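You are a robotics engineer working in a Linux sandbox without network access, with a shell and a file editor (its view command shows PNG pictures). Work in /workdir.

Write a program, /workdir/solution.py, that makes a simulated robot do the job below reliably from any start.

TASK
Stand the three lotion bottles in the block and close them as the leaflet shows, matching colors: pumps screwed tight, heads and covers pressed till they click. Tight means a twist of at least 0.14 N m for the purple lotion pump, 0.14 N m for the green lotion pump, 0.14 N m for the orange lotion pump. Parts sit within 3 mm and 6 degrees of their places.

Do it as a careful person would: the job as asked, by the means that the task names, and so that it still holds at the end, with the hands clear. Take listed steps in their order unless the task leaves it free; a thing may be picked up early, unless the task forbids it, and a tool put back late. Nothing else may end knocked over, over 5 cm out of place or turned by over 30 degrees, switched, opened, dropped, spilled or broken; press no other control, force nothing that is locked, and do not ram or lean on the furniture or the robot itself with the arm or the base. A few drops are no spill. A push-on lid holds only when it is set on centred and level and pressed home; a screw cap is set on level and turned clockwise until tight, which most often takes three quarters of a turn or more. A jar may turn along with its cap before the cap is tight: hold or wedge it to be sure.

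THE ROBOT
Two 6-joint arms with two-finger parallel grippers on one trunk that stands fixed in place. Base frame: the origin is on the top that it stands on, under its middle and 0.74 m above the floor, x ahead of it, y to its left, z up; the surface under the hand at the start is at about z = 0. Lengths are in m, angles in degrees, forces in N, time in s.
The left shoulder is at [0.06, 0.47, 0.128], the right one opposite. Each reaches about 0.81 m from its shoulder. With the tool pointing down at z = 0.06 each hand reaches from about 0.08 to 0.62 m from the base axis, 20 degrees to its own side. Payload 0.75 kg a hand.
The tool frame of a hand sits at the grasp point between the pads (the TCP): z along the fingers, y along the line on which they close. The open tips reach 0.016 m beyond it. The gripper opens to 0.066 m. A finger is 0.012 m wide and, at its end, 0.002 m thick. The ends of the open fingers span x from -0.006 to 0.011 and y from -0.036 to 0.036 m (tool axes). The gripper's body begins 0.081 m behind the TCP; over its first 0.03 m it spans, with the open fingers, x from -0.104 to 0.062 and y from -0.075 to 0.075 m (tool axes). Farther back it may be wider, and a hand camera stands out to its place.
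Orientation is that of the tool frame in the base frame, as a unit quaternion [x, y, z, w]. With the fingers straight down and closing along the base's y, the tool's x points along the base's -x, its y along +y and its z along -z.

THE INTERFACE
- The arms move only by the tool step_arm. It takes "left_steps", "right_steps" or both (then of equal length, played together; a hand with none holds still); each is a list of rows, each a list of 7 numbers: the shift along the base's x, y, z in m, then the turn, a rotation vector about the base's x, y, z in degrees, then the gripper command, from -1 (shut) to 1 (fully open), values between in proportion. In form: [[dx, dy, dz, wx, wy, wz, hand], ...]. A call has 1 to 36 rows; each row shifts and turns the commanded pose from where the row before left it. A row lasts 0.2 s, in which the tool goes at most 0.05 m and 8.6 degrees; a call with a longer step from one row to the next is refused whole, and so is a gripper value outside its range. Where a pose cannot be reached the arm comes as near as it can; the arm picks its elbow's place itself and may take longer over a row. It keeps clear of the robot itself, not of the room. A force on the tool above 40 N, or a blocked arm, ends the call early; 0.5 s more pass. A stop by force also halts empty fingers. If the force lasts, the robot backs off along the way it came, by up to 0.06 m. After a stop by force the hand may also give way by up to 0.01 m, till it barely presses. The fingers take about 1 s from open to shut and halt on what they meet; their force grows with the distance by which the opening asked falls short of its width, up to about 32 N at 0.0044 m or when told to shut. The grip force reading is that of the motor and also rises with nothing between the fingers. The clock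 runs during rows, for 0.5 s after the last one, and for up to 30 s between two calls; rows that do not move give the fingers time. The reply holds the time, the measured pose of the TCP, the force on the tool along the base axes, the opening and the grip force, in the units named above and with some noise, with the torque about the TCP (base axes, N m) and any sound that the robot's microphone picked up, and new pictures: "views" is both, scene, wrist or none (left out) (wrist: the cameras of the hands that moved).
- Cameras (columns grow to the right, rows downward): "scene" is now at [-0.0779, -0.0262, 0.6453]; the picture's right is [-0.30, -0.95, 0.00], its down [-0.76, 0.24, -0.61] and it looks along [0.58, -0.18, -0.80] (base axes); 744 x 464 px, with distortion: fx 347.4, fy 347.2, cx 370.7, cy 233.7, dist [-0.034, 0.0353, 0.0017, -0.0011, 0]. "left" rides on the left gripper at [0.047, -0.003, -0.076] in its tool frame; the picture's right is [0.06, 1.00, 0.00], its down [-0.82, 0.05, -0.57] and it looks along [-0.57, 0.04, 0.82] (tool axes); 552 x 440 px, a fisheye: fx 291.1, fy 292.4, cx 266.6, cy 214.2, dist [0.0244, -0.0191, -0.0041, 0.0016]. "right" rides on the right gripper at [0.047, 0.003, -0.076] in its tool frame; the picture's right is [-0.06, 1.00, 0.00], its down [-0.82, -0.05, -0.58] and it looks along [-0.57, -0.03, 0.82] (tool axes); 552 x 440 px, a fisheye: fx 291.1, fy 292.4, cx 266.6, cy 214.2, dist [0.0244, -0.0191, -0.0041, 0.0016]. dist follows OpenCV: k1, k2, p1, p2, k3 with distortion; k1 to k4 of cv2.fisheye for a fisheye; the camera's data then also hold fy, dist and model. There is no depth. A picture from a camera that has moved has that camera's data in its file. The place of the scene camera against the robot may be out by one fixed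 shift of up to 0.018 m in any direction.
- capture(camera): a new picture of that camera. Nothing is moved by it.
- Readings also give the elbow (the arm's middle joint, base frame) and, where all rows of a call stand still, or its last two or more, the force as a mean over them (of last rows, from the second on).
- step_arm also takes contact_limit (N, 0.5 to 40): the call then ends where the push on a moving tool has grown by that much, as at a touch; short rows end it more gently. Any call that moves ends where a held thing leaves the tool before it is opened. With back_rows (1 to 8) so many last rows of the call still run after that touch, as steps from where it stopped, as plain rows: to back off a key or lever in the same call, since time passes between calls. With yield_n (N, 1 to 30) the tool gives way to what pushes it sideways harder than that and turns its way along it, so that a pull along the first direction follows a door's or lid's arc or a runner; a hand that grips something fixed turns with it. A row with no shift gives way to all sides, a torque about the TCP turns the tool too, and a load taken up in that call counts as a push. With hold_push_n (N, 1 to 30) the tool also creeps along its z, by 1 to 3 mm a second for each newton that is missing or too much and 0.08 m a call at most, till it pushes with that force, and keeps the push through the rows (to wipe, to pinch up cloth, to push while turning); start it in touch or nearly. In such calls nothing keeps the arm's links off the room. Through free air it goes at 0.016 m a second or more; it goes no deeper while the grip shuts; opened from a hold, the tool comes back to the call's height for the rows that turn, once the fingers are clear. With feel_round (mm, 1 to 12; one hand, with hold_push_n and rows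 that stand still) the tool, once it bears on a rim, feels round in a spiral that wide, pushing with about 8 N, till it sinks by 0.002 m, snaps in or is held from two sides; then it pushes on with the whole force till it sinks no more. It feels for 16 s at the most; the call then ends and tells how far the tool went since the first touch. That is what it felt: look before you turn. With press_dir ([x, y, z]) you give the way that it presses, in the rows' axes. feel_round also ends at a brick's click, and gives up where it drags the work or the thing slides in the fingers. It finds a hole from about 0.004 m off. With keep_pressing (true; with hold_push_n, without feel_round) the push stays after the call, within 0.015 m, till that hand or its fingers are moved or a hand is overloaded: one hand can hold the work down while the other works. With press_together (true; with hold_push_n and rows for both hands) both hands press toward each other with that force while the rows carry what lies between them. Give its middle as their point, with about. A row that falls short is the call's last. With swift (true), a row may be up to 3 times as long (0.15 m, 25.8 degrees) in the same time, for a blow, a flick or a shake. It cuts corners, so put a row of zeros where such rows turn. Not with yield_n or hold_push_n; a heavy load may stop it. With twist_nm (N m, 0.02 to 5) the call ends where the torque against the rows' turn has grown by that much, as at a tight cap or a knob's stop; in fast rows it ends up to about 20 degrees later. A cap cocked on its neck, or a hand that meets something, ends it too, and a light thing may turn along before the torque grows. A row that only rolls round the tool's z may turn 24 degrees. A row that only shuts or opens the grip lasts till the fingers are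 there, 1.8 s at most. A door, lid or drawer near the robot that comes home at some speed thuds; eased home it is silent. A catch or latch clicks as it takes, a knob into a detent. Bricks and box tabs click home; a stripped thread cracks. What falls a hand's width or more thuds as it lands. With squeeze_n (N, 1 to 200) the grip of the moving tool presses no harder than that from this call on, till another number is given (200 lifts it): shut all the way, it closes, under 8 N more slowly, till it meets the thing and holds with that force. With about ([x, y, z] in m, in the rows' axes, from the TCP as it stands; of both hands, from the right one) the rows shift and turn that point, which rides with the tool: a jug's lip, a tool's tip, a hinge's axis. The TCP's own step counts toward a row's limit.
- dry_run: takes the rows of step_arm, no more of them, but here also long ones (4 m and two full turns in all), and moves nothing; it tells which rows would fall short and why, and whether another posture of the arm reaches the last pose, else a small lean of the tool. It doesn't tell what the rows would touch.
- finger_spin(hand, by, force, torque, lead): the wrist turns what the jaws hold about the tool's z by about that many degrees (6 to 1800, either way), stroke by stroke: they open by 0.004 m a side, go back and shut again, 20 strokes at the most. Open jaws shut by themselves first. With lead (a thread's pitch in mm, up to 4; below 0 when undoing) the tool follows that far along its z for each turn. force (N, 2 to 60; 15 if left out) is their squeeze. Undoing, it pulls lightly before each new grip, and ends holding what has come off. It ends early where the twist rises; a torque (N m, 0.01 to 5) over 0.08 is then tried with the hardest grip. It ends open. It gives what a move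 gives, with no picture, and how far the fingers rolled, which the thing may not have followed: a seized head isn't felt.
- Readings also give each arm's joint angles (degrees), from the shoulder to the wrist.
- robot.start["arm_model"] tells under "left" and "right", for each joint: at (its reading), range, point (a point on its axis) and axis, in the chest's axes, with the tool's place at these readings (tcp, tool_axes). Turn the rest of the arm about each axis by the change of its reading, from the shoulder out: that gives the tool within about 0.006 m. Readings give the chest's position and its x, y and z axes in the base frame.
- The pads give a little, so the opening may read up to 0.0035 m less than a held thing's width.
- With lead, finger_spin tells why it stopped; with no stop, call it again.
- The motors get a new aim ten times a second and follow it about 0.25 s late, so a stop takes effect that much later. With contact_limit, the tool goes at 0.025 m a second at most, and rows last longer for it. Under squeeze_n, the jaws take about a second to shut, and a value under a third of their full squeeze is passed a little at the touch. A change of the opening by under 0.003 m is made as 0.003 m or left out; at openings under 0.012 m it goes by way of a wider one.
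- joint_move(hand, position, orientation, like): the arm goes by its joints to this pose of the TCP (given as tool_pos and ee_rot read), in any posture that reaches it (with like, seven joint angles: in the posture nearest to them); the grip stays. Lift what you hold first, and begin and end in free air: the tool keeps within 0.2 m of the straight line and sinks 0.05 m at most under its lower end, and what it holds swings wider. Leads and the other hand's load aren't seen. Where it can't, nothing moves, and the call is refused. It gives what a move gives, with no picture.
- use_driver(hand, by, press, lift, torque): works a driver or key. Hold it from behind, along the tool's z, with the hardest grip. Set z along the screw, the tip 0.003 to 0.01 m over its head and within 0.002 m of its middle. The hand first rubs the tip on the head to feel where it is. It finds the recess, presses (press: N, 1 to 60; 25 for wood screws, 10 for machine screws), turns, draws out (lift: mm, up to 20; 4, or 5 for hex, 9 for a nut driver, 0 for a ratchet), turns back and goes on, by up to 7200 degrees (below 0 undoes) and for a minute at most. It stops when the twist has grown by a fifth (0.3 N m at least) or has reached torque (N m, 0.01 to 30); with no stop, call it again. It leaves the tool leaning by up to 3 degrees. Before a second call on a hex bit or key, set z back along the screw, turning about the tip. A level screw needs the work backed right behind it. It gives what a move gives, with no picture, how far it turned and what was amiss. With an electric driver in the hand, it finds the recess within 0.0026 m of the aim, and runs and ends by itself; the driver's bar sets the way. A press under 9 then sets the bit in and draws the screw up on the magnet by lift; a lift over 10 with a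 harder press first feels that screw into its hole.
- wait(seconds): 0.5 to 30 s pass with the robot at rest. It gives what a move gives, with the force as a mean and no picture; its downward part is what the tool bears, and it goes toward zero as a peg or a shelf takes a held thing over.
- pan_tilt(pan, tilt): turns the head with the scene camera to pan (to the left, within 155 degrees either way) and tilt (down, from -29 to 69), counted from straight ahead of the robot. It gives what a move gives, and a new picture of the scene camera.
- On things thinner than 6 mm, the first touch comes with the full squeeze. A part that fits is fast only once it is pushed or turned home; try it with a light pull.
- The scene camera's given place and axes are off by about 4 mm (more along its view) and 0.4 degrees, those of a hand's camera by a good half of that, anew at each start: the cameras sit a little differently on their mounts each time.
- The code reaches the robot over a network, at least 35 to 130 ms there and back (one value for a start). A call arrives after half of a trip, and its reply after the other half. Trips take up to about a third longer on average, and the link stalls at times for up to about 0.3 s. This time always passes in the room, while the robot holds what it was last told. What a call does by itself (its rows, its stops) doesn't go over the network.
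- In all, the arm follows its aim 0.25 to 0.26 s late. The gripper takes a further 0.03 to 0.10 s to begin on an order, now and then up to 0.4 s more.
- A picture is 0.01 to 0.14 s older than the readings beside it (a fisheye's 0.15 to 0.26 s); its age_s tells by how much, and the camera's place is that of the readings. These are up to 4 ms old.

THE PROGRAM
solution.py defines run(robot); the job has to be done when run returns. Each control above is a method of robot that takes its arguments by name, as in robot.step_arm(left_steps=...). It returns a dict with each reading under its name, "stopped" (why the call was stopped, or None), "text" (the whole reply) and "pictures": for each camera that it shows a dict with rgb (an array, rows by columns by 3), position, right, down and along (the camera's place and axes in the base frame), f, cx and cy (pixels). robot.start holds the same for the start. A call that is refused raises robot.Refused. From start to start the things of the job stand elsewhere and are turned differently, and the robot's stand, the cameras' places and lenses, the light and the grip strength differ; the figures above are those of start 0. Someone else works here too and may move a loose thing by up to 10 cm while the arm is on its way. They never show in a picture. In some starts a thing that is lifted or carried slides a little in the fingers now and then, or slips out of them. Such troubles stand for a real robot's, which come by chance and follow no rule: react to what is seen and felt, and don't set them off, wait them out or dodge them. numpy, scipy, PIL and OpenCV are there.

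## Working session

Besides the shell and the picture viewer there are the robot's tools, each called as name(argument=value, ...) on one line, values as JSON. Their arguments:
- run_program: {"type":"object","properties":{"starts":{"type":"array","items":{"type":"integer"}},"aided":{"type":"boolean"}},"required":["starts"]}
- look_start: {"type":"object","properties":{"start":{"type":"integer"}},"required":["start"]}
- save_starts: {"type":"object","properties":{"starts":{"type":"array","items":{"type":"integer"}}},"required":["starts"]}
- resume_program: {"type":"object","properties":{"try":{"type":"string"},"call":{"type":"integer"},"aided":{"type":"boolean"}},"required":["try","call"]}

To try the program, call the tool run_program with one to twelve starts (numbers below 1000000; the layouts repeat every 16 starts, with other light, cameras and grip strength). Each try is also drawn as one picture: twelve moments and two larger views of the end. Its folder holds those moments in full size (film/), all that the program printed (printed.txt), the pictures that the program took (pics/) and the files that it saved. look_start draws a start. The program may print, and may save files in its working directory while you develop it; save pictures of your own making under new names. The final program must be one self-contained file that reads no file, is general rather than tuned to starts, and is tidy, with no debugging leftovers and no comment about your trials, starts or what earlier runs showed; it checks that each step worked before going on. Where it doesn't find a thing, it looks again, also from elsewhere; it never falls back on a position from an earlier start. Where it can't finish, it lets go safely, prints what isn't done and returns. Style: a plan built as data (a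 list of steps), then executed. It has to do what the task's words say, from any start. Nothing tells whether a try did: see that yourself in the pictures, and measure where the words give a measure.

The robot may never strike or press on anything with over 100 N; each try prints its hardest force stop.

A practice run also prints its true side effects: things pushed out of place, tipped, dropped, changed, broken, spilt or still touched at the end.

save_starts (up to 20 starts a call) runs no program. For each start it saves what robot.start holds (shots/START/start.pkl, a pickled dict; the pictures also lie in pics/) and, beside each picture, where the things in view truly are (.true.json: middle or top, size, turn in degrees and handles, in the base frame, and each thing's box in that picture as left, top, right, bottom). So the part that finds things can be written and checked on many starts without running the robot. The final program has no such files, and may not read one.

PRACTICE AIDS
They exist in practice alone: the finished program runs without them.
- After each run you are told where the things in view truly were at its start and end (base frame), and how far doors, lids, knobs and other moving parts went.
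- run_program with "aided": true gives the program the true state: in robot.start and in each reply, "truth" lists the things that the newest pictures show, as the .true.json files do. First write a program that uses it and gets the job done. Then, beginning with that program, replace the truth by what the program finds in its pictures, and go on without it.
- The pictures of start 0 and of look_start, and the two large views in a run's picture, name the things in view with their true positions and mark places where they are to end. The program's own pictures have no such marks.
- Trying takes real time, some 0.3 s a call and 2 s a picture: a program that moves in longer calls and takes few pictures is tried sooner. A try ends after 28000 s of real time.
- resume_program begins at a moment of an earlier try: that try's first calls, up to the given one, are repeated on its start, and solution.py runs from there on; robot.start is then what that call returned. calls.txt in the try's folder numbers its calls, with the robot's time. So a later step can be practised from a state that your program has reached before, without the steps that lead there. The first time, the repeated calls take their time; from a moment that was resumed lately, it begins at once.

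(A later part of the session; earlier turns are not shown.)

```bash
cd /workdir && cat src/d_parts.py
```

```text
# ---------------------------------------------------------------- the parts

@dataclass
class Shape:
    """A kind of part. Its z points up when it is assembled; a bottle's label looks along -x."""
    coloured: list
    pale: list
    grip: float
    depth: float
    squeeze: float

    def __post_init__(self):
        self.solids = self.coloured + self.pale
        self.half, self.round = self.coloured[0].half, self.coloured[0].round
        self.edges = np.vstack([np.insert(solid_edges(s), 13, i, 1) for i, s in enumerate(self.solids)])
        self.balls = self.edges[::3, [0, 1, 2, 12]]
        self.radius = norm(self.balls).max()


def solid_edges(solid):
    """Samples of the lines that can outline a solid: point, tangent, both faces' normals, rounding."""
    r, _, h = solid.half
    sides, bevel, rows = (24, 0.0005, []) if solid.round else (4, 0.004, [])
    r, h = r - bevel, h - bevel
    for k in range(sides):
        out, along = rot(Z * 2 * np.pi * k / sides).T[:2]
        beside = rot(Z * 2 * np.pi / sides) @ out
        corner, count = unit(out + beside) if solid.round else out + beside, max(2, round(h / 0.002))
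        rows += [[*r * corner + z * Z, *Z, *out, *beside] for z in h * (2 * np.arange(count) + 1 - count) / count]
        if r > 0.005 or k % 4 == 0:
            rows += [[*r * out + s * along + end * h * Z, *along, *out, *end * Z] for end in (-1, 1)
                     for s in ([0] if solid.round else np.linspace(-0.9, 0.9, 9) * r)]
    rows = np.array(rows)
    return np.c_[carry(solid.T, rows[:, :3]), rows[:, 3:], np.full(len(rows), bevel)]


SHAPES = {
    "bottle": Shape([box((0, 0, 0), (0.021, 0.021, 0.035)), cylinder(0.011, 0.035, 0.050)], [], 0.011, 0.010, 22),
    "pump": Shape([cylinder(0.015, -0.00925, 0.00925), cylinder(0.0125, 0.00925, 0.01525)],
                  [cylinder(0.0035, 0.01525, 0.02775), cylinder(0.005, -0.028, -0.00925),
                   cylinder(0.002, -0.06725, -0.028)], 0.0, 0.006, 200),
    "head": Shape([cylinder(0.0085, -0.0085, 0.0085)], [], 0.0005, 0.0055, 200),
    "cover": Shape([cylinder(0.015, -0.017, 0.017)], [], 0.002, 0.008, 200),
}
FLIP = pose(turn=rot(X * np.pi))


@dataclass(eq=False)
class Part:
    colour: str
    kind: str
    T: np.ndarray = None
    quality: float = 0.0
    since: int = 0
    done: bool = False

    def __str__(self):
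        return f"{self.colour} {self.kind}"

    @property
    def shape(self):
        return SHAPES[self.kind]

    @property
    def middle(self):
        return self.T[:3, 3]

    @property
    def upright(self):
        return self.T[2, 2] > np.cos(15 * DEG)

    @property
    def solids(self):
        return [] if self.T is None else [s.placed(self.T) for s in self.shape.solids]


def outline(shape, T, view, solids):
    """The part's visible edge samples: point, tangent, outward, paleness, whether they lie within it."""
    eye, edges = carry(inv(T), view.eye), shape.edges
    sight = unit(eye - edges[:, :3])
    first, second = (sight * edges[:, 6:9]).sum(1), (sight * edges[:, 9:12]).sum(1)
    pale, sharp = edges[:, 13] >= len(shape.coloured), (edges[:, 6:9] * edges[:, 9:12]).sum(1) < 0.5
    within = sharp & (np.minimum(first, second) > 0.2) & ~pale
    chosen = within | ((first > 0) != (second > 0))
    edges, within, pale, sight = edges[chosen], within[chosen], pale[chosen], sight[chosen]
    between, across = unit(edges[:, 6:9] + edges[:, 9:12]), unit(np.cross(edges[:, 3:6], sight))
    outward = np.where(within[:, None], between, across * np.sign((across * between).sum(1, keepdims=True)))
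    points, seen = edges[:, :3] + edges[:, 12:13] * outward, np.ones(len(edges), bool)
    for i, solid in enumerate(shape.solids if len(shape.solids) > 1 else []):
        seen &= ~solid.hides(eye, points) | (edges[:, 13] == i)
        if i < len(shape.coloured):
            within |= solid.hides(eye, points + 0.001 * outward - 0.1 * sight) & (edges[:, 13] != i)
    rows = place_edges(np.c_[points, edges[:, 3:6], outward, pale, within, edges[:, 11:]][seen], T)
    return rows[view.sees(rows[:, :3] + 0.0015 * unit(view.eye - rows[:, :3]), solids)]


def measure(part, T, view, solids, reach):
    """Searches for the part's edges: Jacobian by its twist, offsets (m), strength, resolution, edges."""
    edges = outline(part.shape, T, view, solids)
    if len(edges) < 6:
        return None
    uv, normals = image_normals(view, edges)
    scale, pale, within = view.pixels_per_metre(T[:3, 3]), edges[:, 9:10] > 0, edges[:, 10:11] > 0

    def weigh(line, change, size):
        inner, outer = (view.tint_at(part.colour, line + k * normals[:, None]) for k in (-1.7, 1.7))
        border = np.maximum(inner - outer, 0) + 0.5 * np.minimum(inner, 0.3) * (outer < 0.5)
        trust = np.where(pale, np.where(change.sum(2) < 0, 0.5, 0.2),
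                         np.where(within, 0.4 * ramp(np.maximum(inner, outer), 0, 0.3), border))
        return trust * np.minimum(size / 12, 1) * (1 + size / 100) * view.at(view.usable, line)

    offsets, strength = edge_offsets(view, uv, normals, max(2, round(reach * scale)), weigh)
    g = view.gradient(edges[:, :3], normals)
    size = norm(g)
    g = g / size[:, None]
    return np.c_[np.cross(edges[:, :3] - T[:3, 3], g), g], offsets / size, np.minimum(strength, 1), size, edges


def spread(turn, shift, axes=np.eye(3)):
    """The information matrix of a twist with these deviations (degrees, m) along the given axes."""
    sigma = np.r_[np.broadcast_to(turn, 3) * DEG, np.broadcast_to(shift, 3)]
    both = np.kron(np.eye(2), axes)
    return both @ np.diag(sigma ** -2) @ both.T


def fit(part, T, views, solids, prior, reaches=(0.005, 0.004, 0.003, 0.002, 0.0015, 0.001)):
    """Fits the part's outline to the views, from T. Returns the pose and how well it fits, 0 to 1."""
    start, quality = T, 0.0
    hiding = [in_the_way(solids, view.eye, T[:3, 3], part.shape.radius + reaches[0]) for view in views]
    for reach in reaches:
        found = [m for view, screens in zip(views, hiding) if (m := measure(part, T, view, screens, reach))]
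        if not found:
            return T, 0.0
        J, offsets, strength, scale, edges = (np.concatenate(column) for column in zip(*found))
        width, step, gone = 0.4 * reach + 0.5 / scale, np.zeros(6), twist_between(start, T)
        for _ in range(4):
            miss = offsets - J @ step
            w = strength / (1 + (miss / width) ** 2) ** 2 / (2 * width) ** 2
            step += np.linalg.solve(J.T @ (J * w[:, None]) + prior, J.T @ (w * miss) - prior @ (gone + step))
        T = nudged(T, step)
        met = np.exp(-0.5 * ((offsets - J @ step) / (0.0003 + 0.2 * reach + 0.4 / scale)) ** 2) * strength
        worth = np.where(edges[:, 9:11].any(1), 0.4, 1) * np.minimum(scale, 1500)
        quality = float(met @ np.minimum(scale, 1500) / (worth.sum() + 4000))
    return T, quality


def best_views(point, views, solids, count):
    """The sharpest views that show the neighbourhood of a point."""
    cloud = point + 0.011 * np.vstack([np.eye(3), -np.eye(3)[:2]])
    worth = [v.sees(cloud, in_the_way(solids, v.eye, point, 0.011)).mean() * v.pixels_per_metre(point) for v in views]
    return [views[i] for i in np.argsort(worth)[::-1][:count] if worth[i] > 100]


def face_colours(T, points, normal, view, solids):
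    """The colours at points on a face of a part and this view's worth, which is 0 if it sees them badly."""
    points = carry(T, points)
    facing = unit(view.eye - points.mean(0)) @ T[:3, :3] @ normal
    if facing < 0.25 or not view.sees(points, in_the_way(solids, view.eye, T[:3, 3], 0.04)).all():
        return None, 0.0
    return sample(view.image, view.project(points)), facing ** 2 * view.pixels_per_metre(T[:3, 3]) / 1000


def label_sign(part, T, view, solids):
    """Above 0 if the face along -x of T shows the white label over its coloured foot; and the view's worth."""
    points = [[-0.021, y, z] for z in (0.003, 0.009, 0.015, -0.014, -0.018, -0.022) for y in (-0.009, 0, 0.009)]
    colours, worth = face_colours(T, points, -X, view, solids)
    if not worth:
        return 0.0, 0.0
    label, foot = (np.median(c / c.mean(1, keepdims=True), 0) / view.white - 1 for c in np.split(colours + 1, 2))
    return 4 * (0.55 - label @ foot / (foot @ foot + 1e-6)), worth


def bore_sign(part, T, view, solids):
    """Above 0 if the end along -z of T is a hollow, unevenly dark, and not a flat face; and the view's worth."""
    points = [rot(Z * k * np.pi / 6) @ [r, 0, -1] * part.shape.half for r in (0.2, 0.45, 0.7) for k in range(12)]
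    colours, worth = face_colours(T, points, -Z, view, solids)
    if not worth:
        return 0.0, 0.0
    dark, bright = np.percentile(colours.max(1), [10, 85]) + 2
    return 6 * np.log(bright / dark / 1.3), worth


def orient(part, views, solids):
    """Turns the part's frame to its label or open end. Returns how clear the choice was."""
    if part.kind == "pump":
        return 1.0
    if part.kind == "bottle":
        options, sign = [part.T @ pose(turn=rot(Z * k * np.pi / 2)) for k in range(4)], label_sign
    else:
        options, sign = [part.T, part.T @ FLIP], bore_sign
    signs, worths = np.array([[sign(part, T, view, solids) for view in views] for T in options]).transpose(2, 0, 1)
    scores = (np.clip(signs, -1, 1) * worths).sum(1) / (worths.sum(1) + 0.15)
    part.T = options[scores.argmax()]
    return float(np.diff(np.sort(scores))[-1])


VOXEL = 0.005
VOXELS = np.stack(np.meshgrid(np.arange(-0.02, 0.64, VOXEL), np.arange(-0.5, 0.5, VOXEL),
                              np.arange(0.003, 0.15, VOXEL), indexing="ij"), -1).astype(np.float32)


def colour_votes(views, solids):
    """Per colour and voxel: the share of the views that show that colour there."""
    points = VOXELS.reshape(-1, 3)
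    hits = np.zeros(len(points), np.float32)
    for view in views:
        strong = (np.max(list(view.tint.values()), 0) > 100) & view.usable
        for i in range(0, len(points), 50000):
            hits[i:i + 50000] += view.at(strong, view.project(points[i:i + 50000]))
    index = np.nonzero(hits >= 2)[0]
    for solid in solids:
        index = index[solid.distance(points[index]) > 0.002]
    tints, weights = np.zeros((2, len(COLOURS), len(index)))
    for view in views:
        uv = view.project(points[index])
        weight = view.sees(points[index], solids) * np.minimum(view.pixels_per_metre(points[index]) / 1000, 1)
        tint = np.array([view.tint_at(colour, uv) for colour in COLOURS])
        tints += weight * tint
        weights += weight * (1 - 0.8 * (tint.max(0) - tint))
    votes = np.zeros((len(COLOURS), len(points)), np.float32)
    votes[:, index] = ramp(tints / (weights + 0.35), 0.35, 0.75)
    return dict(zip(COLOURS, votes.reshape(-1, *VOXELS.shape[:3])))


def blobs(votes, size, count):
    """The middles of the clearest lumps of about this size in the votes."""
    inner, outer = (ndimage.gaussian_filter(votes, k * size / VOXEL, mode="constant") for k in (0.27, 0.6))
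    score = inner - outer
    peaks = np.argwhere((score == ndimage.maximum_filter(score, 5)) & (score > 0.05))
    return [VOXELS[tuple(p)].astype(float) for p in sorted(peaks, key=lambda p: -score[tuple(p)])[:count]]


def support_height(point, solids):
    """The height of the first surface below a point."""
    line = np.linspace(point, point * [1, 1, 0], 200)
    inside = np.min([s.distance(line) for s in solids], 0) < 0
    return line[inside.argmax(), 2] if inside.any() else 0.0


def resting_poses(part, middle, floor):
    """The ways in which the part may stand or lie near a point, to start a fit from."""
    turns = {"bottle": 8, "pump": 16}.get(part.kind, 4)
    options = [rot(Z * yaw * DEG) for yaw in ((0, 30, 60) if part.kind == "bottle" else (0,))]
    options += [rot(Z * k * np.pi / max(turns / 2, 4)) @ rot(Y * np.pi / 2) for k in range(turns)]
    if part.kind == "pump":
        options += [rot(Z * k * np.pi / 4) @ rot(Y * slope * DEG) for k in range(8) for slope in (78, 123)]
    for R in options:
        height = np.abs(R[2]) @ part.shape.half if abs(R[2, 2]) > 0.9 else part.shape.half[0]
        yield pose(np.r_[middle[:2] - 0.003 * R[:2, 2] * (len(part.shape.solids) > 1), floor + height], R)


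def fit_near(part, middle, views, solids):
    """The best pose of the part around a point, in any posture, and its quality."""
    views = best_views(middle, views, solids, 6)
    fits = [fit(part, T, views[:4], solids, spread((1, 1, 6), (0.01, 0.01, 0.0006)), (0.007, 0.005, 0.003))
            for T in resting_poses(part, middle, support_height(middle, solids))]
    fits = [fit(part, T, views, solids, spread(10, 0.01), (0.003, 0.002, 0.0015, 0.001))
            for T, _ in sorted(fits, key=lambda f: -f[1])[:4]]
    return max(fits, key=lambda f: f[1])


def rests(part, T, solids):
    """Whether the part at T lies on something, neither floating nor sunk in."""
    balls = part.shape.balls
    points = carry(T, balls[:, :3])
    gaps = np.min([s.distance(points) for s in solids], 0) - balls[:, 3]
    lowered = np.min([s.distance(points - 0.003 * Z) for s in solids], 0) - balls[:, 3]
    return ((lowered < 0.001) & (lowered < gaps - 0.002)).any() and np.percentile(gaps, 3) > -0.003


def find_parts(parts, views, solids):
    """Finds each of the parts anywhere on the table; where one is not found, its pose is None."""
    votes, solids = colour_votes(views, solids), [TABLE, *solids]
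    sizes = {"bottle": 0.05, "cover": 0.03, "pump": 0.026, "head": 0.017}
    for kind, size in sizes.items():
        for part in (p for p in parts if p.kind == kind):
            part.T, part.quality = None, 0.0
            for middle in blobs(votes[part.colour], size, 6):
                T, quality = fit_near(part, middle, views, solids)
                quality *= 1 if rests(part, T, solids) else 0.6
                if quality > max(part.quality, 0.3):
                    part.T, part.quality = T, quality
                if part.quality > 0.65:
                    break
            for solid in part.solids:
                votes[part.colour][solid.distance(VOXELS) < 0.005] = 0
            solids += part.solids
```

```bash
cd /workdir && cat src/e_arm.py src/f_plan.py src/g_steps.py dev/tail.py dev/lib.py
```

```text
# ---------------------------------------------------------------- driving an arm

FULL_OPENING = 0.066


class Trouble(Exception):
    """A step did not go as planned; the robot looks again and plans anew."""


class Link:
    """Calls the robot and keeps its newest readings."""

    def __init__(self, robot):
        self.robot, self.state = robot, dict(robot.start)

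    def call(self, name, **arguments):
        try:
            reply = getattr(self.robot, name)(**arguments)
        except self.robot.Refused as refusal:
            raise Trouble(f"{name} was refused: {refusal}") from None
        self.state.update(reply)
        return reply


class Servo:
    """Learns how far each soft joint rests from its command: friction plus sag."""

    def __init__(self, hand):
        self.hand = hand
        self.gains = DEG * np.array([[0.08, 0, 0, 0, 0], [0.95, 0, -1.1, -0.8, -0.9], [0.37, 0, 0, -0.3, 0],
                                     [0.05, 0, 0, 0, -0.7], [0.28, 0, 0, 0, -0.5], [0.05, 0, 0, 0, 0]])
        spread = DEG * np.array([[0, 0, 0, 0, 0], [0.1, 0.2, 0.5, 0.4, 0.4], [0.05, 0.1, 0, 0.3, 0.3],
                                 [0, 0, 0, 0, 0.2], [0.03, 0.05, 0, 0, 0.3], [0, 0, 0, 0, 0]])
        self.doubt = np.array([np.diag(row ** 2) for row in spread])

    @property
    def band(self):
        return self.gains[:, 0]

    def terms(self, q, way):
        _, axes, T = chain(self.hand, q)
        one = np.ones(6)
        return np.c_[way, one, one * np.sin(q[1] + CRANK), one * np.sin(q[1] + q[2]), axes @ np.cross(Z, T[:3, 2])]

    def lead(self, q, way):
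        return (self.terms(q, way) * self.gains).sum(1)

    def learn(self, q, way, lead, joints):
        terms = self.terms(q, way)
        for j in np.nonzero(joints)[0]:
            spread = self.doubt[j] @ terms[j]
            gain = spread / (terms[j] @ spread + (0.2 * DEG) ** 2)
            self.gains[j] += gain * np.clip(lead[j] - terms[j] @ self.gains[j], -0.7 * DEG, 0.7 * DEG)
            self.doubt[j] -= np.outer(gain, spread)


class Arm:
    """One arm, moved in true (calibrated) coordinates."""

    def __init__(self, link, hand, calibration):
        self.link, self.hand, self.calibration = link, hand, calibration
        self.servo = Servo(hand)
        self.opening = FULL_OPENING
        self.forget_command()

    def reading(self, name):
        return np.array(self.link.state[f"{self.hand}_{name}"], float)

    @property
    def q(self):
        coarse = self.reading("joint angles")[[0, 1, 3, 4, 5, 6]] * DEG
        T = pose(self.reading("tool_pos"), Rotation.from_quat(self.reading("ee_rot")).as_matrix())
        fine = inverse_near(self.hand, T, coarse)
        return fine if np.abs(fine - coarse).max() < 2 * DEG else coarse

    @property
    def pose(self):
        return self.calibration.tool(self.hand, self.q)

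    @property
    def width(self):
        return float(self.reading("gripper_width"))

    def joints(self, T):
        return self.calibration.joints(self.hand, T)

    def forget_command(self):
        self.way = np.zeros(6)
        self.command, self.synced = self.q + self.servo.lead(self.q, self.way), False

    def sync(self, q):
        """An absolute move through free air, which also makes the standing command known."""
        command = q + self.servo.lead(q, np.zeros(6))
        T = forward(self.hand, command)
        self.link.call("joint_move", hand=self.hand, position=list(T[:3, 3]),
                       orientation=list(Rotation.from_matrix(T[:3, :3]).as_quat()),
                       like=list(np.insert(command / DEG, 2, 0.0)))
        self.command, self.way, self.synced = command, np.zeros(6), True

    def send(self, commands, still=2, **options):
        """Plays joint commands as rows. Returns the last reply."""
        rows, last = [], forward(self.hand, self.command)
        grip = float(np.clip(2 * self.opening / FULL_OPENING - 1, -1, 1))
        for command in commands:
            T = forward(self.hand, command)
            step = twist_between(last, T)
            n = int(max(norm(step[3:]) / 0.049, norm(step[:3]) / (8.4 * DEG))) + 1
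            rows += [[*step[3:] / n, *step[:3] / n / DEG, grip]] * n
            last, self.command = T, command
        rows += [[0, 0, 0, 0, 0, 0, grip]] * still
        for batch in np.array_split(rows, (len(rows) + 35) // 36):
            reply = self.link.call("step_arm", **{f"{self.hand}_steps": batch.tolist()}, **options)
            if reply["stopped"] or "out of reach" in reply["text"]:
                self.forget_command()
                return {**reply, "stopped": reply["stopped"] or "out of reach"}
        return reply

    def follow(self, path, still=2, learn=False, **options):
        """Runs through joint angles, leading each joint by its sag and friction."""
        before = self.q
        turned, commands = before.copy(), []
        for q in path:
            way = np.where(np.abs(q - before) > 0.01 * DEG, np.sign(q - before), self.way)
            turned = np.where(way != self.way, before, turned)
            self.way, before = way, q
            commands.append(q + self.servo.lead(q, way))
        reply = self.send(commands, still, **options)
        if learn and not reply["stopped"]:
            self.servo.learn(self.q, self.way, self.command - self.q, np.abs(path[-1] - turned) > 1.5 * DEG)
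        return reply

    def line(self, T, pace):
        """Joint angles along the straight line from where the tool is to T."""
        A = self.pose
        step = twist_between(A, T)
        n = int(max(norm(step[3:]) / pace, norm(step[:3]) / min(pace * 5, 7.5 * DEG))) + 1
        path = self.joints(np.array([nudged(A, step * k / n) for k in range(1, n + 1)]))
        if not np.isfinite(path).all() or np.abs(np.diff(path, axis=0, prepend=[self.q])).max() > 45 * DEG:
            raise Trouble("a pose is out of reach")
        return path

    def move(self, T, pace=0.01, **options):
        return self.follow(self.line(T, pace), **options)

    def settle(self, T, across=0.0008, along=0.0015, rounds=5):
        """Corrects the command until the tool rests at T. Returns the remaining shift."""
        goal = self.joints(T)
        for _ in range(rounds):
            q, miss = self.q, twist_between(self.pose, T)
            if norm(miss[3:5]) < across and abs(miss[5]) < along and norm(miss[:3]) < 1.2 * DEG:
                break
            error = goal - q
            effect = jacobian(self.hand, q) * error
            share = np.max([norm(effect[3:5].T) / across, np.abs(effect[5]) / along, np.abs(error) / DEG], 0)
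            way = np.where(share > 0.4, np.sign(error), 0)
            slack = 0.85 * np.abs(way - self.way) * self.servo.band
            self.way = np.where(way != 0, way, self.way)
            if not np.isfinite(error).all() or self.send([self.command + np.abs(way) * 0.9 * error + way * slack])["stopped"]:
                raise Trouble("the hand could not be brought into place")
        return twist_between(self.pose, T)[3:]

    def set_jaws(self, opening, **options):
        rows = int(abs(opening - self.width) / 0.012) + 3
        self.opening = opening
        return self.send([], still=rows, **options)


# ---------------------------------------------------------------- clearance and paths

JOINT_LOW = np.array([-170, -25, 26, -165, 15, -168]) * DEG
JOINT_HIGH = np.array([170, 67, 160, 165, 120, 168]) * DEG
STAND = [cylinder(0.06, 0, 0.7)] + [cylinder(radius, 0, top).placed(pose(SHOULDER[hand] * [1, 1, 0]))
                                    for hand in HANDS for radius, top in ((0.125, 0.025), (0.08, 0.17))]
WALLS = [box((0.3, side * 0.7, 0.5), (1, 0.1, 0.5)) for side in (-1, 1)] + [box((0.82, 0, 0.5), (0.1, 1, 0.5))]
BODY_BALLS = np.array([[x, y, -0.085, 0.018] for x in (-0.01, 0.01) for y in np.linspace(-0.064, 0.064, 6)]
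                      + [[0.051, 0, -0.080, 0.017], [0.035, 0, -0.092, 0.016], [-0.055, 0, -0.115, 0.028]]
                      + [[x, y, z, 0.016] for x, z in ((-0.075, -0.103), (-0.098, -0.098), (-0.105, -0.120),
                                                       (-0.08, -0.128)) for y in (-0.013, 0.013)]
                      + [[0, 0, z, 0.042] for z in (-0.125, -0.16, -0.2)])


def hand_balls(opening):
    """Balls (x, y, z, radius) in tool axes that outline the hand, with some room to spare."""
    sections, balls = np.array(FINGER_SECTIONS)[::-1], []
    for z in np.r_[0.016, 0.012, 0.007, np.arange(0, -0.07, -0.008)]:
        x0, x1, y0, y1 = (np.interp(z, sections[:, 0], column) for column in sections[:, 1:].T)
        spare = np.interp(z, [-0.04, 0.012], [0.004, 0.0003])
        balls += [[x, side * (opening / 2 + y), z, spare] for side in (-1, 1)
                  for x in np.linspace(x0, x1, 3) for y in (y0, y1)]
    return np.vstack([balls, BODY_BALLS])


def ball_gaps(T, balls, solids, enough=0.03):
    """For each pose in the stack T: the least gap between the balls, carried by it, and the solids."""
    points = balls[:, :3] @ T[:, :3, :3].transpose(0, 2, 1) + T[:, None, :3, 3]
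    low, high = (points - balls[:, 3:]).min(1), (points + balls[:, 3:]).max(1)
    gaps = np.full(len(T), enough)
    for solid in solids:
        extent = np.abs(solid.T[:3, :3]) @ solid.half + enough
        near = ((low < solid.T[:3, 3] + extent) & (high > solid.T[:3, 3] - extent)).all(1)
        if near.any():
            gaps[near] = np.minimum(gaps[near], (solid.distance(points[near]) - balls[:, 3]).min(1))
    return gaps


def elbow_of(hand, q):
    heading, slope = SIDE[hand] * q[..., 0], q[..., 1] + CRANK
    way = np.stack([np.cos(heading) * np.sin(slope), np.sin(heading) * np.sin(slope), np.cos(slope)], -1)
    return SHOULDER[hand] + UPPER_ARM * way


def posture_ok(hand, T, q, solids):
    """Which postures keep within the joints' range, with the forearm clear of hand and solids."""
    ok = ((q > JOINT_LOW) & (q < JOINT_HIGH)).all(1)
    elbow, wrist = elbow_of(hand, q[ok]), carry_each(T[ok], -HAND_LENGTH * Z)
    forearm = elbow[:, None] + np.linspace(0, 0.9, 8)[:, None] * (wrist - elbow)[:, None]
    clear = norm(forearm - carry_each(T[ok], np.array([-0.09, 0, -0.117]))[:, None]).min(1) > 0.07
    for solid in solids:
        if solid.T[2, 3] + solid.half.max() > 0.16 and solid is not TABLE:
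            clear &= solid.distance(forearm).min(1) > 0.04
    ok[ok] = clear
    return ok


def arm_solids(arm):
    """Cylinders that hold an arm as it stands."""
    T = arm.pose
    joints = [SHOULDER[arm.hand], elbow_of(arm.hand, arm.q), carry(T, -HAND_LENGTH * Z)]
    limbs = [cylinder(0.05, -0.03, norm(b - a) + 0.03).placed(pose(a, turn_onto(Z, unit(b - a))))
             for a, b in zip(joints, joints[1:])]
    return limbs + [box((-0.025, 0, -0.11), (0.095, 0.08, 0.045)).placed(T), box((0, 0, -0.025), (0.03, 0.065, 0.042)).placed(T)]


def raised(hand, q, by):
    """The posture with the hand higher, and drawn in as far as the arm's reach demands."""
    T = shifted(forward(hand, q), by * Z)
    wrist = carry(T, -HAND_LENGTH * Z) - SHOULDER[hand]
    radius = np.sqrt(max(0.59 ** 2 - wrist[2] ** 2, 0.01))
    return inverse(hand, shifted(T, -max(norm(wrist[:2]) - radius, 0) * unit(wrist * [1, 1, 0]))) if by else q


def joint_path(hand, corners):
    """Joint angles through the corners, spaced to be played as rows, slower near each corner."""
    path = []
    for a, b in zip(corners, corners[1:]):
        sweep = max(np.abs(b - a).max(), np.abs(b - a)[[1, 2, 4]].sum() / 2)
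        step = twist_between(forward(hand, a), forward(hand, b))
        n = int(max(norm(step[3:]) / 0.03, norm(step[:3]) / (7 * DEG), sweep / (7 * DEG))) + 2
        share = np.arange(1, n + 1) / n
        path += list(a + (share - 0.08 * np.sin(2 * np.pi * share))[:, None] * (b - a))


def free_path(arm, goal, balls, solids):
    """A joint path to the goal that keeps clear of the solids, over raised corners if need be."""
    start = arm.q
    lifts = sorted(itertools.product((0, 0.04, 0.08, 0.13, 0.2), repeat=2), key=sum)
    for (first, last), over in itertools.chain(itertools.product(lifts, [False]), itertools.product(lifts, [True])):
        corners = [start, raised(arm.hand, start, first), raised(arm.hand, goal, last), goal]
        if over:
            corners.insert(2, np.r_[(start[0] + goal[0]) / 2, 0, 60 * DEG, 0, 90 * DEG, (start[5] + goal[5]) / 2])
        corners = [q for q, before in zip(corners, [None] + corners) if q is not before]
        if not np.isfinite(corners).all():
            continue
        path = joint_path(arm.hand, corners)
        dense = np.vstack([start, path]).repeat(2, 0)
        dense = (dense[:-1] + dense[1:]) / 2
        T = np.array([arm.calibration.tool(arm.hand, q) for q in dense])
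        gaps = ball_gaps(T, balls, solids)
        away = norm(T[:, None, :3, 3] - T[[0, -1], :3, 3])
        needed = np.minimum((gaps[[0, -1]] - 0.003 + 0.2 * away).min(1), 0.022)
        if (gaps >= needed).all() and (posture_ok(arm.hand, T, dense, solids) | (away[:, 0] < 0.03)).all():
            return path
    return None


# ---------------------------------------------------------------- the job

PARK = (0.30, 0.42, 0.25, 0, 0)
SURVEY = ((0.22, 0.28, 0.22, -25, 0), (0.36, 0.36, 0.19, -90, 12), (0.47, 0.27, 0.19, -140, -12),
          (0.42, 0.12, 0.19, -175, -15), (0.40, 0.16, 0.19, -15, -8), (0.25, 0.04, 0.19, 35, -10),
          (0.30, 0.14, 0.20, 75, -10), (0.15, 0.12, 0.21, -75, 10))
UNSEEN = box((0.3, 0, 0), (0.32, 0.45, 0.145))


def mirrored(hand, x, y, z, yaw, lean):
    """A tool pose given for the left arm, for either arm."""
    return pose((x, -SIDE[hand] * y, z), downward(-SIDE[hand] * yaw * DEG, lean * DEG))


class Job:
    def __init__(self, robot):
        self.link, self.calibration = Link(robot), Calibration()
        self.arms = {hand: Arm(self.link, hand, self.calibration) for hand in HANDS}
        self.views = []

    def other(self, arm):
        return next(a for a in self.arms.values() if a is not arm)

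    def travel(self, arm, T, solids):
        path = free_path(arm, arm.joints(T), hand_balls(arm.opening), solids)
        if path is None:
            raise Trouble("there is no free way")
        if arm.follow(path, learn=True)["stopped"]:
            raise Trouble("the arm was stopped on its way")

    def look(self, arm):
        reply = arm.send([], views="wrist")
        view = View(arm.hand, reply["pictures"][arm.hand], arm.q)
        view.T = self.calibration.camera(view)
        view.mask_fingers(arm.pose, arm.width)
        view.screens = arm_solids(self.other(arm))
        met = self.calibration.update(view)
        print(arm.hand[0], int(view.aligned), sum(m.sum() for m in met.values()), sum(len(m) for m in met.values()), end=" | ")
        self.calibration.balance(view)
        self.views.append(view)
        return view

    def survey(self):
        for arm in self.arms.values():
            arm.sync(arm.joints(mirrored(arm.hand, *PARK)))
        view = View("scene", self.link.call("pan_tilt", pan=4, tilt=54)["pictures"]["scene"])
        self.calibration.balance(view)
        for name in FIXTURES:
            print(name, self.calibration.find_fixture(view, name), end=" ")
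        for arm in self.arms.values():
            solids = [UNSEEN, *STAND, *WALLS, *self.calibration.solids(["leaflet"]), *arm_solids(self.other(arm))]
            for stop in SURVEY:
                try:
                    self.travel(arm, mirrored(arm.hand, *stop), solids)
                    self.look(arm)
                except Trouble as trouble:
                    print(trouble)
            self.travel(arm, mirrored(arm.hand, *PARK), solids)


def run(robot):
    Job(robot).survey()


# ---- dev only
import pickle as _pickle, traceback as _tb, time as _time
class _Rec:
    def __init__(s, robot):
        s.r = robot; s.Refused = robot.Refused; s.start = robot.start; s.log = [("start", {}, s.strip(robot.start))]
    def strip(s, r):
        r = dict(r); r["pictures"] = {c: {k: v for k, v in p.items() if k != "rgb"} for c, p in (r.get("pictures") or {}).items()}; return r
    def __getattr__(s, name):
        def f(**kw):
            try: r = getattr(s.r, name)(**kw)
            except s.r.Refused as e:
                s.log.append((name, kw, {"refused": str(e)})); raise
            s.log.append((name, kw, s.strip(r)))
            if len(s.log) % 40 == 0: s.save()
            return r
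        return f
    def save(s): _pickle.dump(s.log, open("log.pkl", "wb"))
_run = run
def run(robot):
    rec = _Rec(robot)
    try: _run(rec)
    except Exception: _tb.print_exc()
    finally: rec.save(); print("cpu %.0f" % _time.process_time())
import sys,os,pickle,json,time,glob,io,contextlib,copy
for f in sorted(glob.glob('/workdir/src/[a-g]_*.py')): exec(compile(open(f).read(),f,'exec'),globals())
np.set_printoptions(precision=2,suppress=True,linewidth=200)
class End(BaseException): pass
class Replay:
    class Refused(Exception): pass
    def __init__(s,run,stop=10**9):
        s.dir=run if run[0]=='/' else '/workdir/runs/'+run; s.log=pickle.load(open(s.dir+'/log.pkl','rb')); s.i=0; s.stop=stop
        files={c:sorted(glob.glob(s.dir+f'/pics/*_{c}.png'),key=lambda f:int(os.path.basename(f).split('_')[0])) for c in('left','right','scene')}
        for n,kw,r in s.log:
            for c,p in r.get('pictures',{}).items(): p['file']=files[c].pop(0)
        s.start=s.load(s.log[0][2]); s.truth={}; s.note(s.start)
    def note(s,r):
        for t in r.get('truth') or []: s.truth[t['name']]=t
    def load(s,r):
        r=dict(r); r['pictures']={c:{**p,'rgb':cv2.imread(p['file'])[:,:,::-1].copy()} for c,p in r['pictures'].items()}; return r
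    def __getattr__(s,name):
        if name.startswith('__'): raise AttributeError(name)
        def f(**kw):
            s.i+=1
            if s.i>=len(s.log) or s.i>s.stop: raise End('end')
            n,k,r=s.log[s.i]
            if n!=name or set(k)!=set(kw): raise End(f'diverged at {s.i}: {n} {list(k)} vs {name} {list(kw)}')
            if 'refused' in r: raise s.Refused(r['refused'])
            s.note(r); return s.load(r)
        return f
def survey_run(s): return glob.glob(f'/workdir/runs/01[89]_start{s}')[0]
def survey_views(s):
    """calibration, views and truth from the recorded survey"""
    R=Replay(survey_run(s)); cache=f'/workdir/tmp/cal{s}.pkl'; views=[]
    for n,kw,r in R.log[1:]:
        R.note(r)
        for c,p in R.load(r)['pictures'].items():
            q=None if c=='scene' else inverse(c,pose(r[c+'_tool_pos'],Rotation.from_quat(r[c+'_ee_rot']).as_matrix()))
            v=View(c,p,q); views.append(v)
            if q is not None: v.mask_fingers(forward(c,q),r[c+'_gripper_width'])
    cal=Calibration()
    if not os.path.exists(cache):
        cal.balance(views[0])
        for n in FIXTURES: cal.find_fixture(views[0],n)
        for v in views[1:]: cal.update(v)
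        for v in views: cal.update(v,keep=False)
        pickle.dump((cal.x,cal.P,cal.found,[(v.T,v.aligned) for v in views]),open(cache,'wb'))
    cal.x,cal.P,cal.found,Ts=pickle.load(open(cache,'rb'))
    for v,(T,a) in zip(views,Ts): v.T,v.aligned=T,a; cal.balance(v)
    t=R.truth['capping block']; M=cal.place('block')@inv(flat_pose((*t['centre'][:2],(t['yaw']+90)*DEG)))
    b=R.truth['white prep board']; shift=cal.place('board')[:3,3]-[*b['centre'][:2],0]
    truth={n:{**t,'c':np.array(t['centre'])+shift} for n,t in R.truth.items()}
    return cal,views,truth
def tname(colour,kind): return colour+{'bottle':' lotion bottle','pump':' lotion pump','head':' pump head','cover':' pump cover'}[kind]
def crop(v,p,half=.035,size=140,img=None):
    u=v.project(np.array(p,float)); k=size/(2*half*v.pixels_per_metre(np.array(p,float)))
    M=np.array([[k,0,size/2-k*u[0]],[0,k,size/2-k*u[1]]]); img=v.image[:,:,::-1].astype(np.uint8) if img is None else img
    return cv2.warpAffine(img,M,(size,size),flags=cv2.INTER_CUBIC),lambda P:v.project(P)@M[:,:2].T+M[:,2]
def sheet(rows,out='/workdir/tmp/m1.png'):
    w=max(sum(a.shape[1] for a in r) for r in rows if r)
    cv2.imwrite(out,np.vstack([np.pad(np.hstack(r),((0,2),(0,w-sum(a.shape[1] for a in r)),(0,0))) for r in rows if r]))
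def text(a,t,y=12): cv2.putText(a,str(t),(2,y),0,.4,(0,0,0),3); cv2.putText(a,str(t),(2,y),0,.4,(0,255,255),1); return a
```

```bash
cd /workdir && ls exp runs | head -80 && cat exp/*.py | head -330
```

```text
exp:
common.py
p1.py
p2.py
p3.py
p4.py
p5.py
p6.py
p7.py

runs:
002_start3
003_start0
004_start0
004_start13
004_start2
005_start2
006_start13
007_start13
008_start13
009_start13
010_start13
011_start13
012_start13
013_start13
014_start13
015_start13
016_start13
017_start13
018_start1
018_start2
018_start3
018_start7
019_start0
019_start10
019_start11
019_start12
019_start13
019_start14
019_start15
019_start4
019_start5
019_start6
019_start8
019_start9
import pickle, sys
np.set_printoptions(precision=2,suppress=True,linewidth=200)
TH={'left':np.array([ 0.01425, -0.01134, -0.00727, -0.04921, -0.04561,  0.02519, -0.00025, -0.00031, -0.00101, -0.00116, -0.00054, -0.00306,  0.00325,  0.01159, -0.00228, -0.01124, -0.00116,  0.00036]),
'right':np.array([-0.01473, -0.00454, -0.00649,  0.06654,  0.03214,  0.02036, -0.00126,  0.00178,  0.00081, -0.00202,  0.00014,  0.00128,  0.00537,  0.00825, -0.00236,  0.0058 , -0.00514,  0.00074])}
class Cal:
    def base(s,h): return nudged(pose(SHOULDER[h]),TH[h][12:18])@pose(-SHOULDER[h])
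    def tool(s,h,q): return s.base(h)@forward(h,q+TH[h][:6])
    def joints(s,h,T,like): return inverse_near(h,inv(s.base(h))@T,like+TH[h][:6])-TH[h][:6]
class Link:
    def __init__(s,robot): s.r=robot; s.state=dict(robot.start); s.log=[('start',{},robot.start)]; s.truth={t['name']:t for t in robot.start.get('truth',[])}
    def call(s,name,**kw):
        r=getattr(s.r,name)(**kw); s.log.append((name,kw,r))
        for k in list(s.state):
            if 'mean' in k and 'time' in r: del s.state[k]
        s.state.update(r)
        for t in r.get('truth') or []: s.truth[t['name']]=t
        extra=[l for l in r['text'].split('\n') if not l.startswith(('time','left_','right_','chest','head pan','left joints','right joints','taken','stops so'))]
        if extra and name!='capture': print('   >>',len(s.log)-1,name,extra)
        return r
def setup(robot):
    global L,A
    sys.stdout=open('dbg.txt','w'); L=Link(robot)
    if RESUME: L.state={**RESUME['state'],**L.state}; L.log=[('pad',{},{})]*RESUME['n']+L.log
    A={h:Arm(L,h,Cal()) for h in HANDS}
    if RESUME:
        for h,a in A.items(): c,w,a.opening,g=RESUME[h]; a.command,a.way,a.servo.gains=np.array(c),np.array(w),np.array(g)
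    return L,A['left'],A['right']
SNAP={}; RESUME=None
def mark(m=''):
    n=len(L.log)-1; SNAP[n]=dict(n=n,state={k:v for k,v in L.state.items() if k.startswith(('left_','right_'))},**{h:(a.command.tolist(),a.way.tolist(),a.opening,a.servo.gains.tolist()) for h,a in A.items()})
def done(): pickle.dump(L.log,open('log.pkl','wb')); pickle.dump(SNAP,open('snap.pkl','wb')); sys.stdout.flush()
def st(a,msg='',T=None):
    s=L.state; h=a.hand; P=a.pose; mark()
    print(len(L.log)-1,h[0],'t%.0f'%s['time'],msg,'p',(P[:3,3]*1e3).round(1),*(() if T is None else('miss',(twist_between(T,P)*np.repeat([1/DEG,1e3],3)).round(1))),'F',s.get(h+'_mean force',s[h+'_force']),s[h+'_torque'],'w',s[h+'_gripper_width'],s[h+'_gripper_force'])
def tr(*names):
    for n in names:
        t=L.truth[n]; print('    TRUTH',n,t['centre'],t['yaw'],t['tilt'],t['foot_top_z'],{k:t[k] for k in t if k not in('name','centre','size','yaw','box','tilt','foot_top_z')})
def cap(*cams):
    for c in cams: L.call('capture',camera=c)
def D(x,y,z,yaw,lean=0): return pose([x,y,z],downward(yaw*DEG,lean*DEG))
def G(x,y,z,yaw,lean=0): return D(x,y,z,yaw,lean)@pose([-.0025,0,0])
def jm(a,T):
    try: a.sync(a.calibration.joints(a.hand,T,np.array([0,0,1,0,1.5,0.])))
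    except L.r.Refused as e: print('REFUSED',T[:3,3],e)
def jf(a,T):
    q1=a.calibration.joints(a.hand,T,np.array([0,0,1,0,1.5,0.])); q0=a.q; n=int(abs(q1-q0).max()/(5*DEG))+2
    a.follow(np.linspace(q0,q1,n)[1:])
def go(a,T,msg='',pace=.02,settle=False,**kw):
    r=a.move(T,pace,**kw); st(a,msg,T)
    if settle: a.settle(T); st(a,'  settled',T)
    return r
def look_pose(target,yaw,elev,dist):
    """tool pose whose camera looks at target"""
    R=downward(yaw*DEG,(90-elev-35)*DEG); ax=R@np.array([-.57,0,.82]); return pose(np.array(target)-ax*dist-R@[.047,0,-.076],R)
def run(robot):
    setup(robot)
    try: main(A['left'],A['right'])
    except Exception as e:
        import traceback; traceback.print_exc(file=sys.stdout)
    done()
def main(l,r):
    jm(r,D(.3,-.3,.22,30)); jm(l,D(.3,.264,.18,-30))
    b=np.array([.337,.264]); 
    go(l,G(*b,.15,20),'above',settle=True); cap('left')
    go(l,G(*b,.068,20),'at',pace=.01,settle=True); cap('left')
    l.set_jaws(0,squeeze_n=20); st(l,'grip')
    go(l,G(*b,.16,20),'lift',pace=.012); cap('left','scene'); tr('orange lotion bottle')
    u=rot(Z*1*DEG); pk=(np.array([.316,.075,0])+u@[.0082,-.085,0])[:2]
    go(l,G(*pk,.16,1),'over',pace=.02)
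    go(l,G(*pk,.112,1),'hover',pace=.01,settle=True); cap('left','scene'); tr('orange lotion bottle')
    for z in(.104,.096,.088,.082,.078,.075): go(l,G(*pk,z,1),'down',pace=.004)
    cap('scene'); tr('orange lotion bottle')
    l.set_jaws(.066); go(l,G(*pk,.17,1),'up',pace=.012); cap('left','scene'); tr('orange lotion bottle')
    jm(l,D(.3,.25,.2,-30)); jm(l,look_pose([*pk,.11],-90,15,.21)); st(l,'side'); cap('left')
    p=np.array([.336,-.11])
    jm(r,G(*p,.18,50)); go(r,G(*p,.14,50),'above pump',settle=True); cap('right')
    go(r,G(*p,.094,50),'at',pace=.01,settle=True); cap('right','left')
    r.set_jaws(0,squeeze_n=20); st(r,'grip'); cap('right')
    go(r,G(*p,.2,50),'lift',pace=.008); cap('right','scene','left'); tr('orange lotion pump')
    go(r,G(*pk,.2,50),'over',pace=.02,settle=True); cap('right','left'); tr('orange lotion pump')
    go(r,G(*pk,.135,50),'in',pace=.008,settle=True); cap('right','left'); tr('orange lotion pump')
    for z in np.arange(.131,.105,-.003):
        go(r,G(*pk,z,50),'down',pace=.004,still=3)
        if L.state['right_mean force'][2]>12: break
    cap('right','left'); tr('orange lotion pump')
def main(l,r):
    np.set_printoptions(formatter={'float':lambda x:'%6.2f'%x})
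    jm(r,D(.3,-.3,.22,30)); jm(l,D(.3,.1,.14,-50)); q0=l.command.copy()
    def show(m): print(m,'t%5.1f'%L.state['time'],'cmd',(l.command-q0)/DEG,'q',(l.q-q0)/DEG,'raw',l.reading('joint angles')[[0,1,3,4,5,6]]-q0/DEG)
    show('jm')
    for k in range(4): L.call('wait',seconds=.5 if k<3 else 5); show('w ')
    step=np.array([.12,.4,.2,.12,.12,.12])*DEG
    for s,n in((1,6),(-1,10),(1,6)):
        for k in range(n):
            l.send([l.command+s*step],still=2); show('s%+d'%s)
        for k in range(3): L.call('wait',seconds=.5 if k<2 else 5); show('w  ')
        for k in range(2): l.send([],still=3); show('r  ')
def main(l,r):
    P='orange lotion pump'
    st(r,'resumed'); r.set_jaws(0,squeeze_n=200); st(r,'hard')
    x=r.send([],still=10,hold_push_n=5,feel_round=3); st(r,'felt'); cap('left','right'); tr(P)
    for k in range(6):
        x=L.call('finger_spin',hand='right',by=120,force=15,torque=.16,lead=3); st(r,'spun'); cap('left'); tr(P,'orange lotion bottle')
    cap('right')
def main(l,r):
    P='orange lotion pump'; pk=(.3253,-.0098)
    r.opening=.045; r.command=r.q
    r.sync(r.joints_for(G(*pk,.16,140))); st(r,'sync')
    go(r,G(*pk,.109,140),'down',pace=.01,settle=True)
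    r.set_jaws(0,squeeze_n=200); st(r,'grip'); cap('left'); tr(P)
    def turn(deg,n=1,**kw):
        q7=r.q[5]; c=r.command.copy(); cmds=[]
        T=forward('right',c)
        for k in range(1,n+1):
            Tk=T@pose([.0025,0,0])@pose([0,0,0],rot(Z*deg*DEG*k/n))@pose([-.0025,0,0])
            cmds.append(inverse_near('right',Tk,c)); c=cmds[-1]
        x=r.send(cmds,still=3,**kw); st(r,'turn %.1f lag %.2f'%((r.q[5]-q7)/DEG,(r.command[5]-r.q[5])/DEG)); return x
    for k in range(5): turn(28,4)
    cap('left'); tr(P)
    for k in range(40): 
        if r.q[5]>150*DEG: break
        turn(6,2)
        if k%2: cap('left'); tr(P,'orange lotion bottle')
def main(l,r):
    P='orange lotion pump'; pk=(.3253,-.0098)
    r.opening=.045; r.command=r.q
    r.sync(r.joints_for(G(*pk,.16,170))); st(r,'sync')
    def stroke(y0,y1,z,pace,**kw):
        n=int(abs(y1-y0)/pace+.99); path=[r.joints_for(G(*pk,z-.003*(y0-y)/360,y)) for y in np.linspace(y0,y1,n+1)[1:]]
        q7=r.q[5]; x=r.follow(np.array(path),still=3,learn=False,**kw); st(r,'turn %.1f lag %.2f'%((r.q[5]-q7)/DEG,(r.command[5]-r.q[5])/DEG)); return x
    go(r,G(*pk,.114,170),'down',pace=.01); r.settle(G(*pk,.114,170),.0006,.0015,3); st(r)
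    r.set_jaws(0,squeeze_n=200); st(r,'grip'); cap('left'); tr(P)
    for k in range(4): stroke(170-60*k,110-60*k,.114-.0005*k,8,twist_nm=.2); cap('left'); tr(P)
    r.set_jaws(.045); stroke(-70,170,.112,8); r.settle(G(*pk,.111,170),.0006,.0015,3); st(r)
    r.set_jaws(0); stroke(170,50,.111,8,twist_nm=.2); cap('left'); tr(P)
    for k in range(22): 
        stroke(50-8*k,42-8*k,.110,4); cap('left'); tr(P)
        if L.state['right_torque'][2]>.3: break
    r.set_jaws(.045); cap('left'); tr(P,'orange lotion bottle'); st(r)
def main(l,r):
    P='orange lotion pump'; H='orange pump head'; C='orange pump cover'; pk=(.3250,-.0100)
    jf(l,D(.35,.25,.2,-40,30)); jf(r,D(.25,-.2,.2,60))
    jm(l,D(.40,.2,.2,-10,50)); L.call('wait',seconds=1); cap('left')
    jm(l,D(.43,.1,.26,-10,55)); L.call('wait',seconds=1); cap('left')
    jm(l,D(.35,.25,.2,-40,30))
    jm(l,look_pose([*pk,.12],-90,12,.245)); st(l)
    h=(.195,-.017); r.opening=.04
    jm(r,G(*h,.16,73)); go(r,G(*h,.06,73),'above head'); cap('right'); 
    go(r,G(*h,.030,73),'at',pace=.008); r.settle(G(*h,.030,73),.0006,.001,4); st(r); cap('right')
    r.set_jaws(0,squeeze_n=200); st(r,'grip'); go(r,G(*h,.17,73),'lift'); cap('right'); tr(H)
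    go(r,G(*pk,.17,73),'over'); go(r,G(*pk,.152,73),'hover',pace=.008); r.settle(G(*pk,.152,73),.0005,.0015,4); st(r); cap('left','right'); tr(H,P)
    r.send([],still=10,hold_push_n=5,feel_round=3); st(r,'felt'); cap('left','right'); tr(H,P)
    for f in(10,15,20,25,30):
        r.send([],still=10,hold_push_n=f); st(r,'push %d'%f); cap('left'); tr(H,P)
def rel(a,d,n=3):
    g=2*a.opening/.066-1; L.call('step_arm',**{a.hand+'_steps':[[*np.array(d)/n,0,0,0,g]]*n+[[0]*6+[g]]*2}); st(a,'rel')
def main(l,r):
    P='orange lotion pump'; H='orange pump head'; C='orange pump cover'; pk=(.3255,-.0095)
    rel(r,[0,0,.02]); r.set_jaws(.045); st(r,'open'); rel(r,[0,-.0,.06]); cap('left','right'); tr(H,P)
    h=(.176,-.294); r.opening=.055
    jm(r,G(*h,.16,50)); go(r,G(*h,.07,50),'above'); cap('right'); 
    go(r,G(*h,.026,50),'at',pace=.008); r.settle(G(*h,.026,50),.0006,.001,4); st(r); cap('right')
    r.set_jaws(0,squeeze_n=200); st(r,'grip'); go(r,G(*h,.18,50),'lift'); cap('right'); tr(C)
    go(r,G(*pk,.18,50),'over'); go(r,G(*pk,.17,50),'hover',pace=.008); r.settle(G(*pk,.17,50),.0005,.0015,4); st(r); cap('left','right'); tr(C,P)
    go(r,G(*pk,.147,50),'hover',pace=.005); r.settle(G(*pk,.147,50),.0005,.0015,4); st(r); cap('left','right'); tr(C,P)
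    r.send([],still=10,hold_push_n=5,feel_round=3); st(r,'felt'); cap('left','right'); tr(C,P)
    rel(r,[0,0,.004]); r.set_jaws(.045); st(r,'open'); tr(C)
    rel(r,[0,0,.05]); cap('left','right'); tr(C,P); r.set_jaws(0); jm(r,G(*pk,.185,50));  go(r,G(*pk,.168,50),'hover'); r.settle(G(*pk,.168,50),.001,.002,3); st(r)
    for f in(10,15,20,25,30):
        r.send([],still=10,hold_push_n=f); st(r,'push %d'%f); cap('left'); tr(C,P)
    rel(r,[0,0,.05]); r.set_jaws(.066); cap('left','right'); tr(C,H,P)
```

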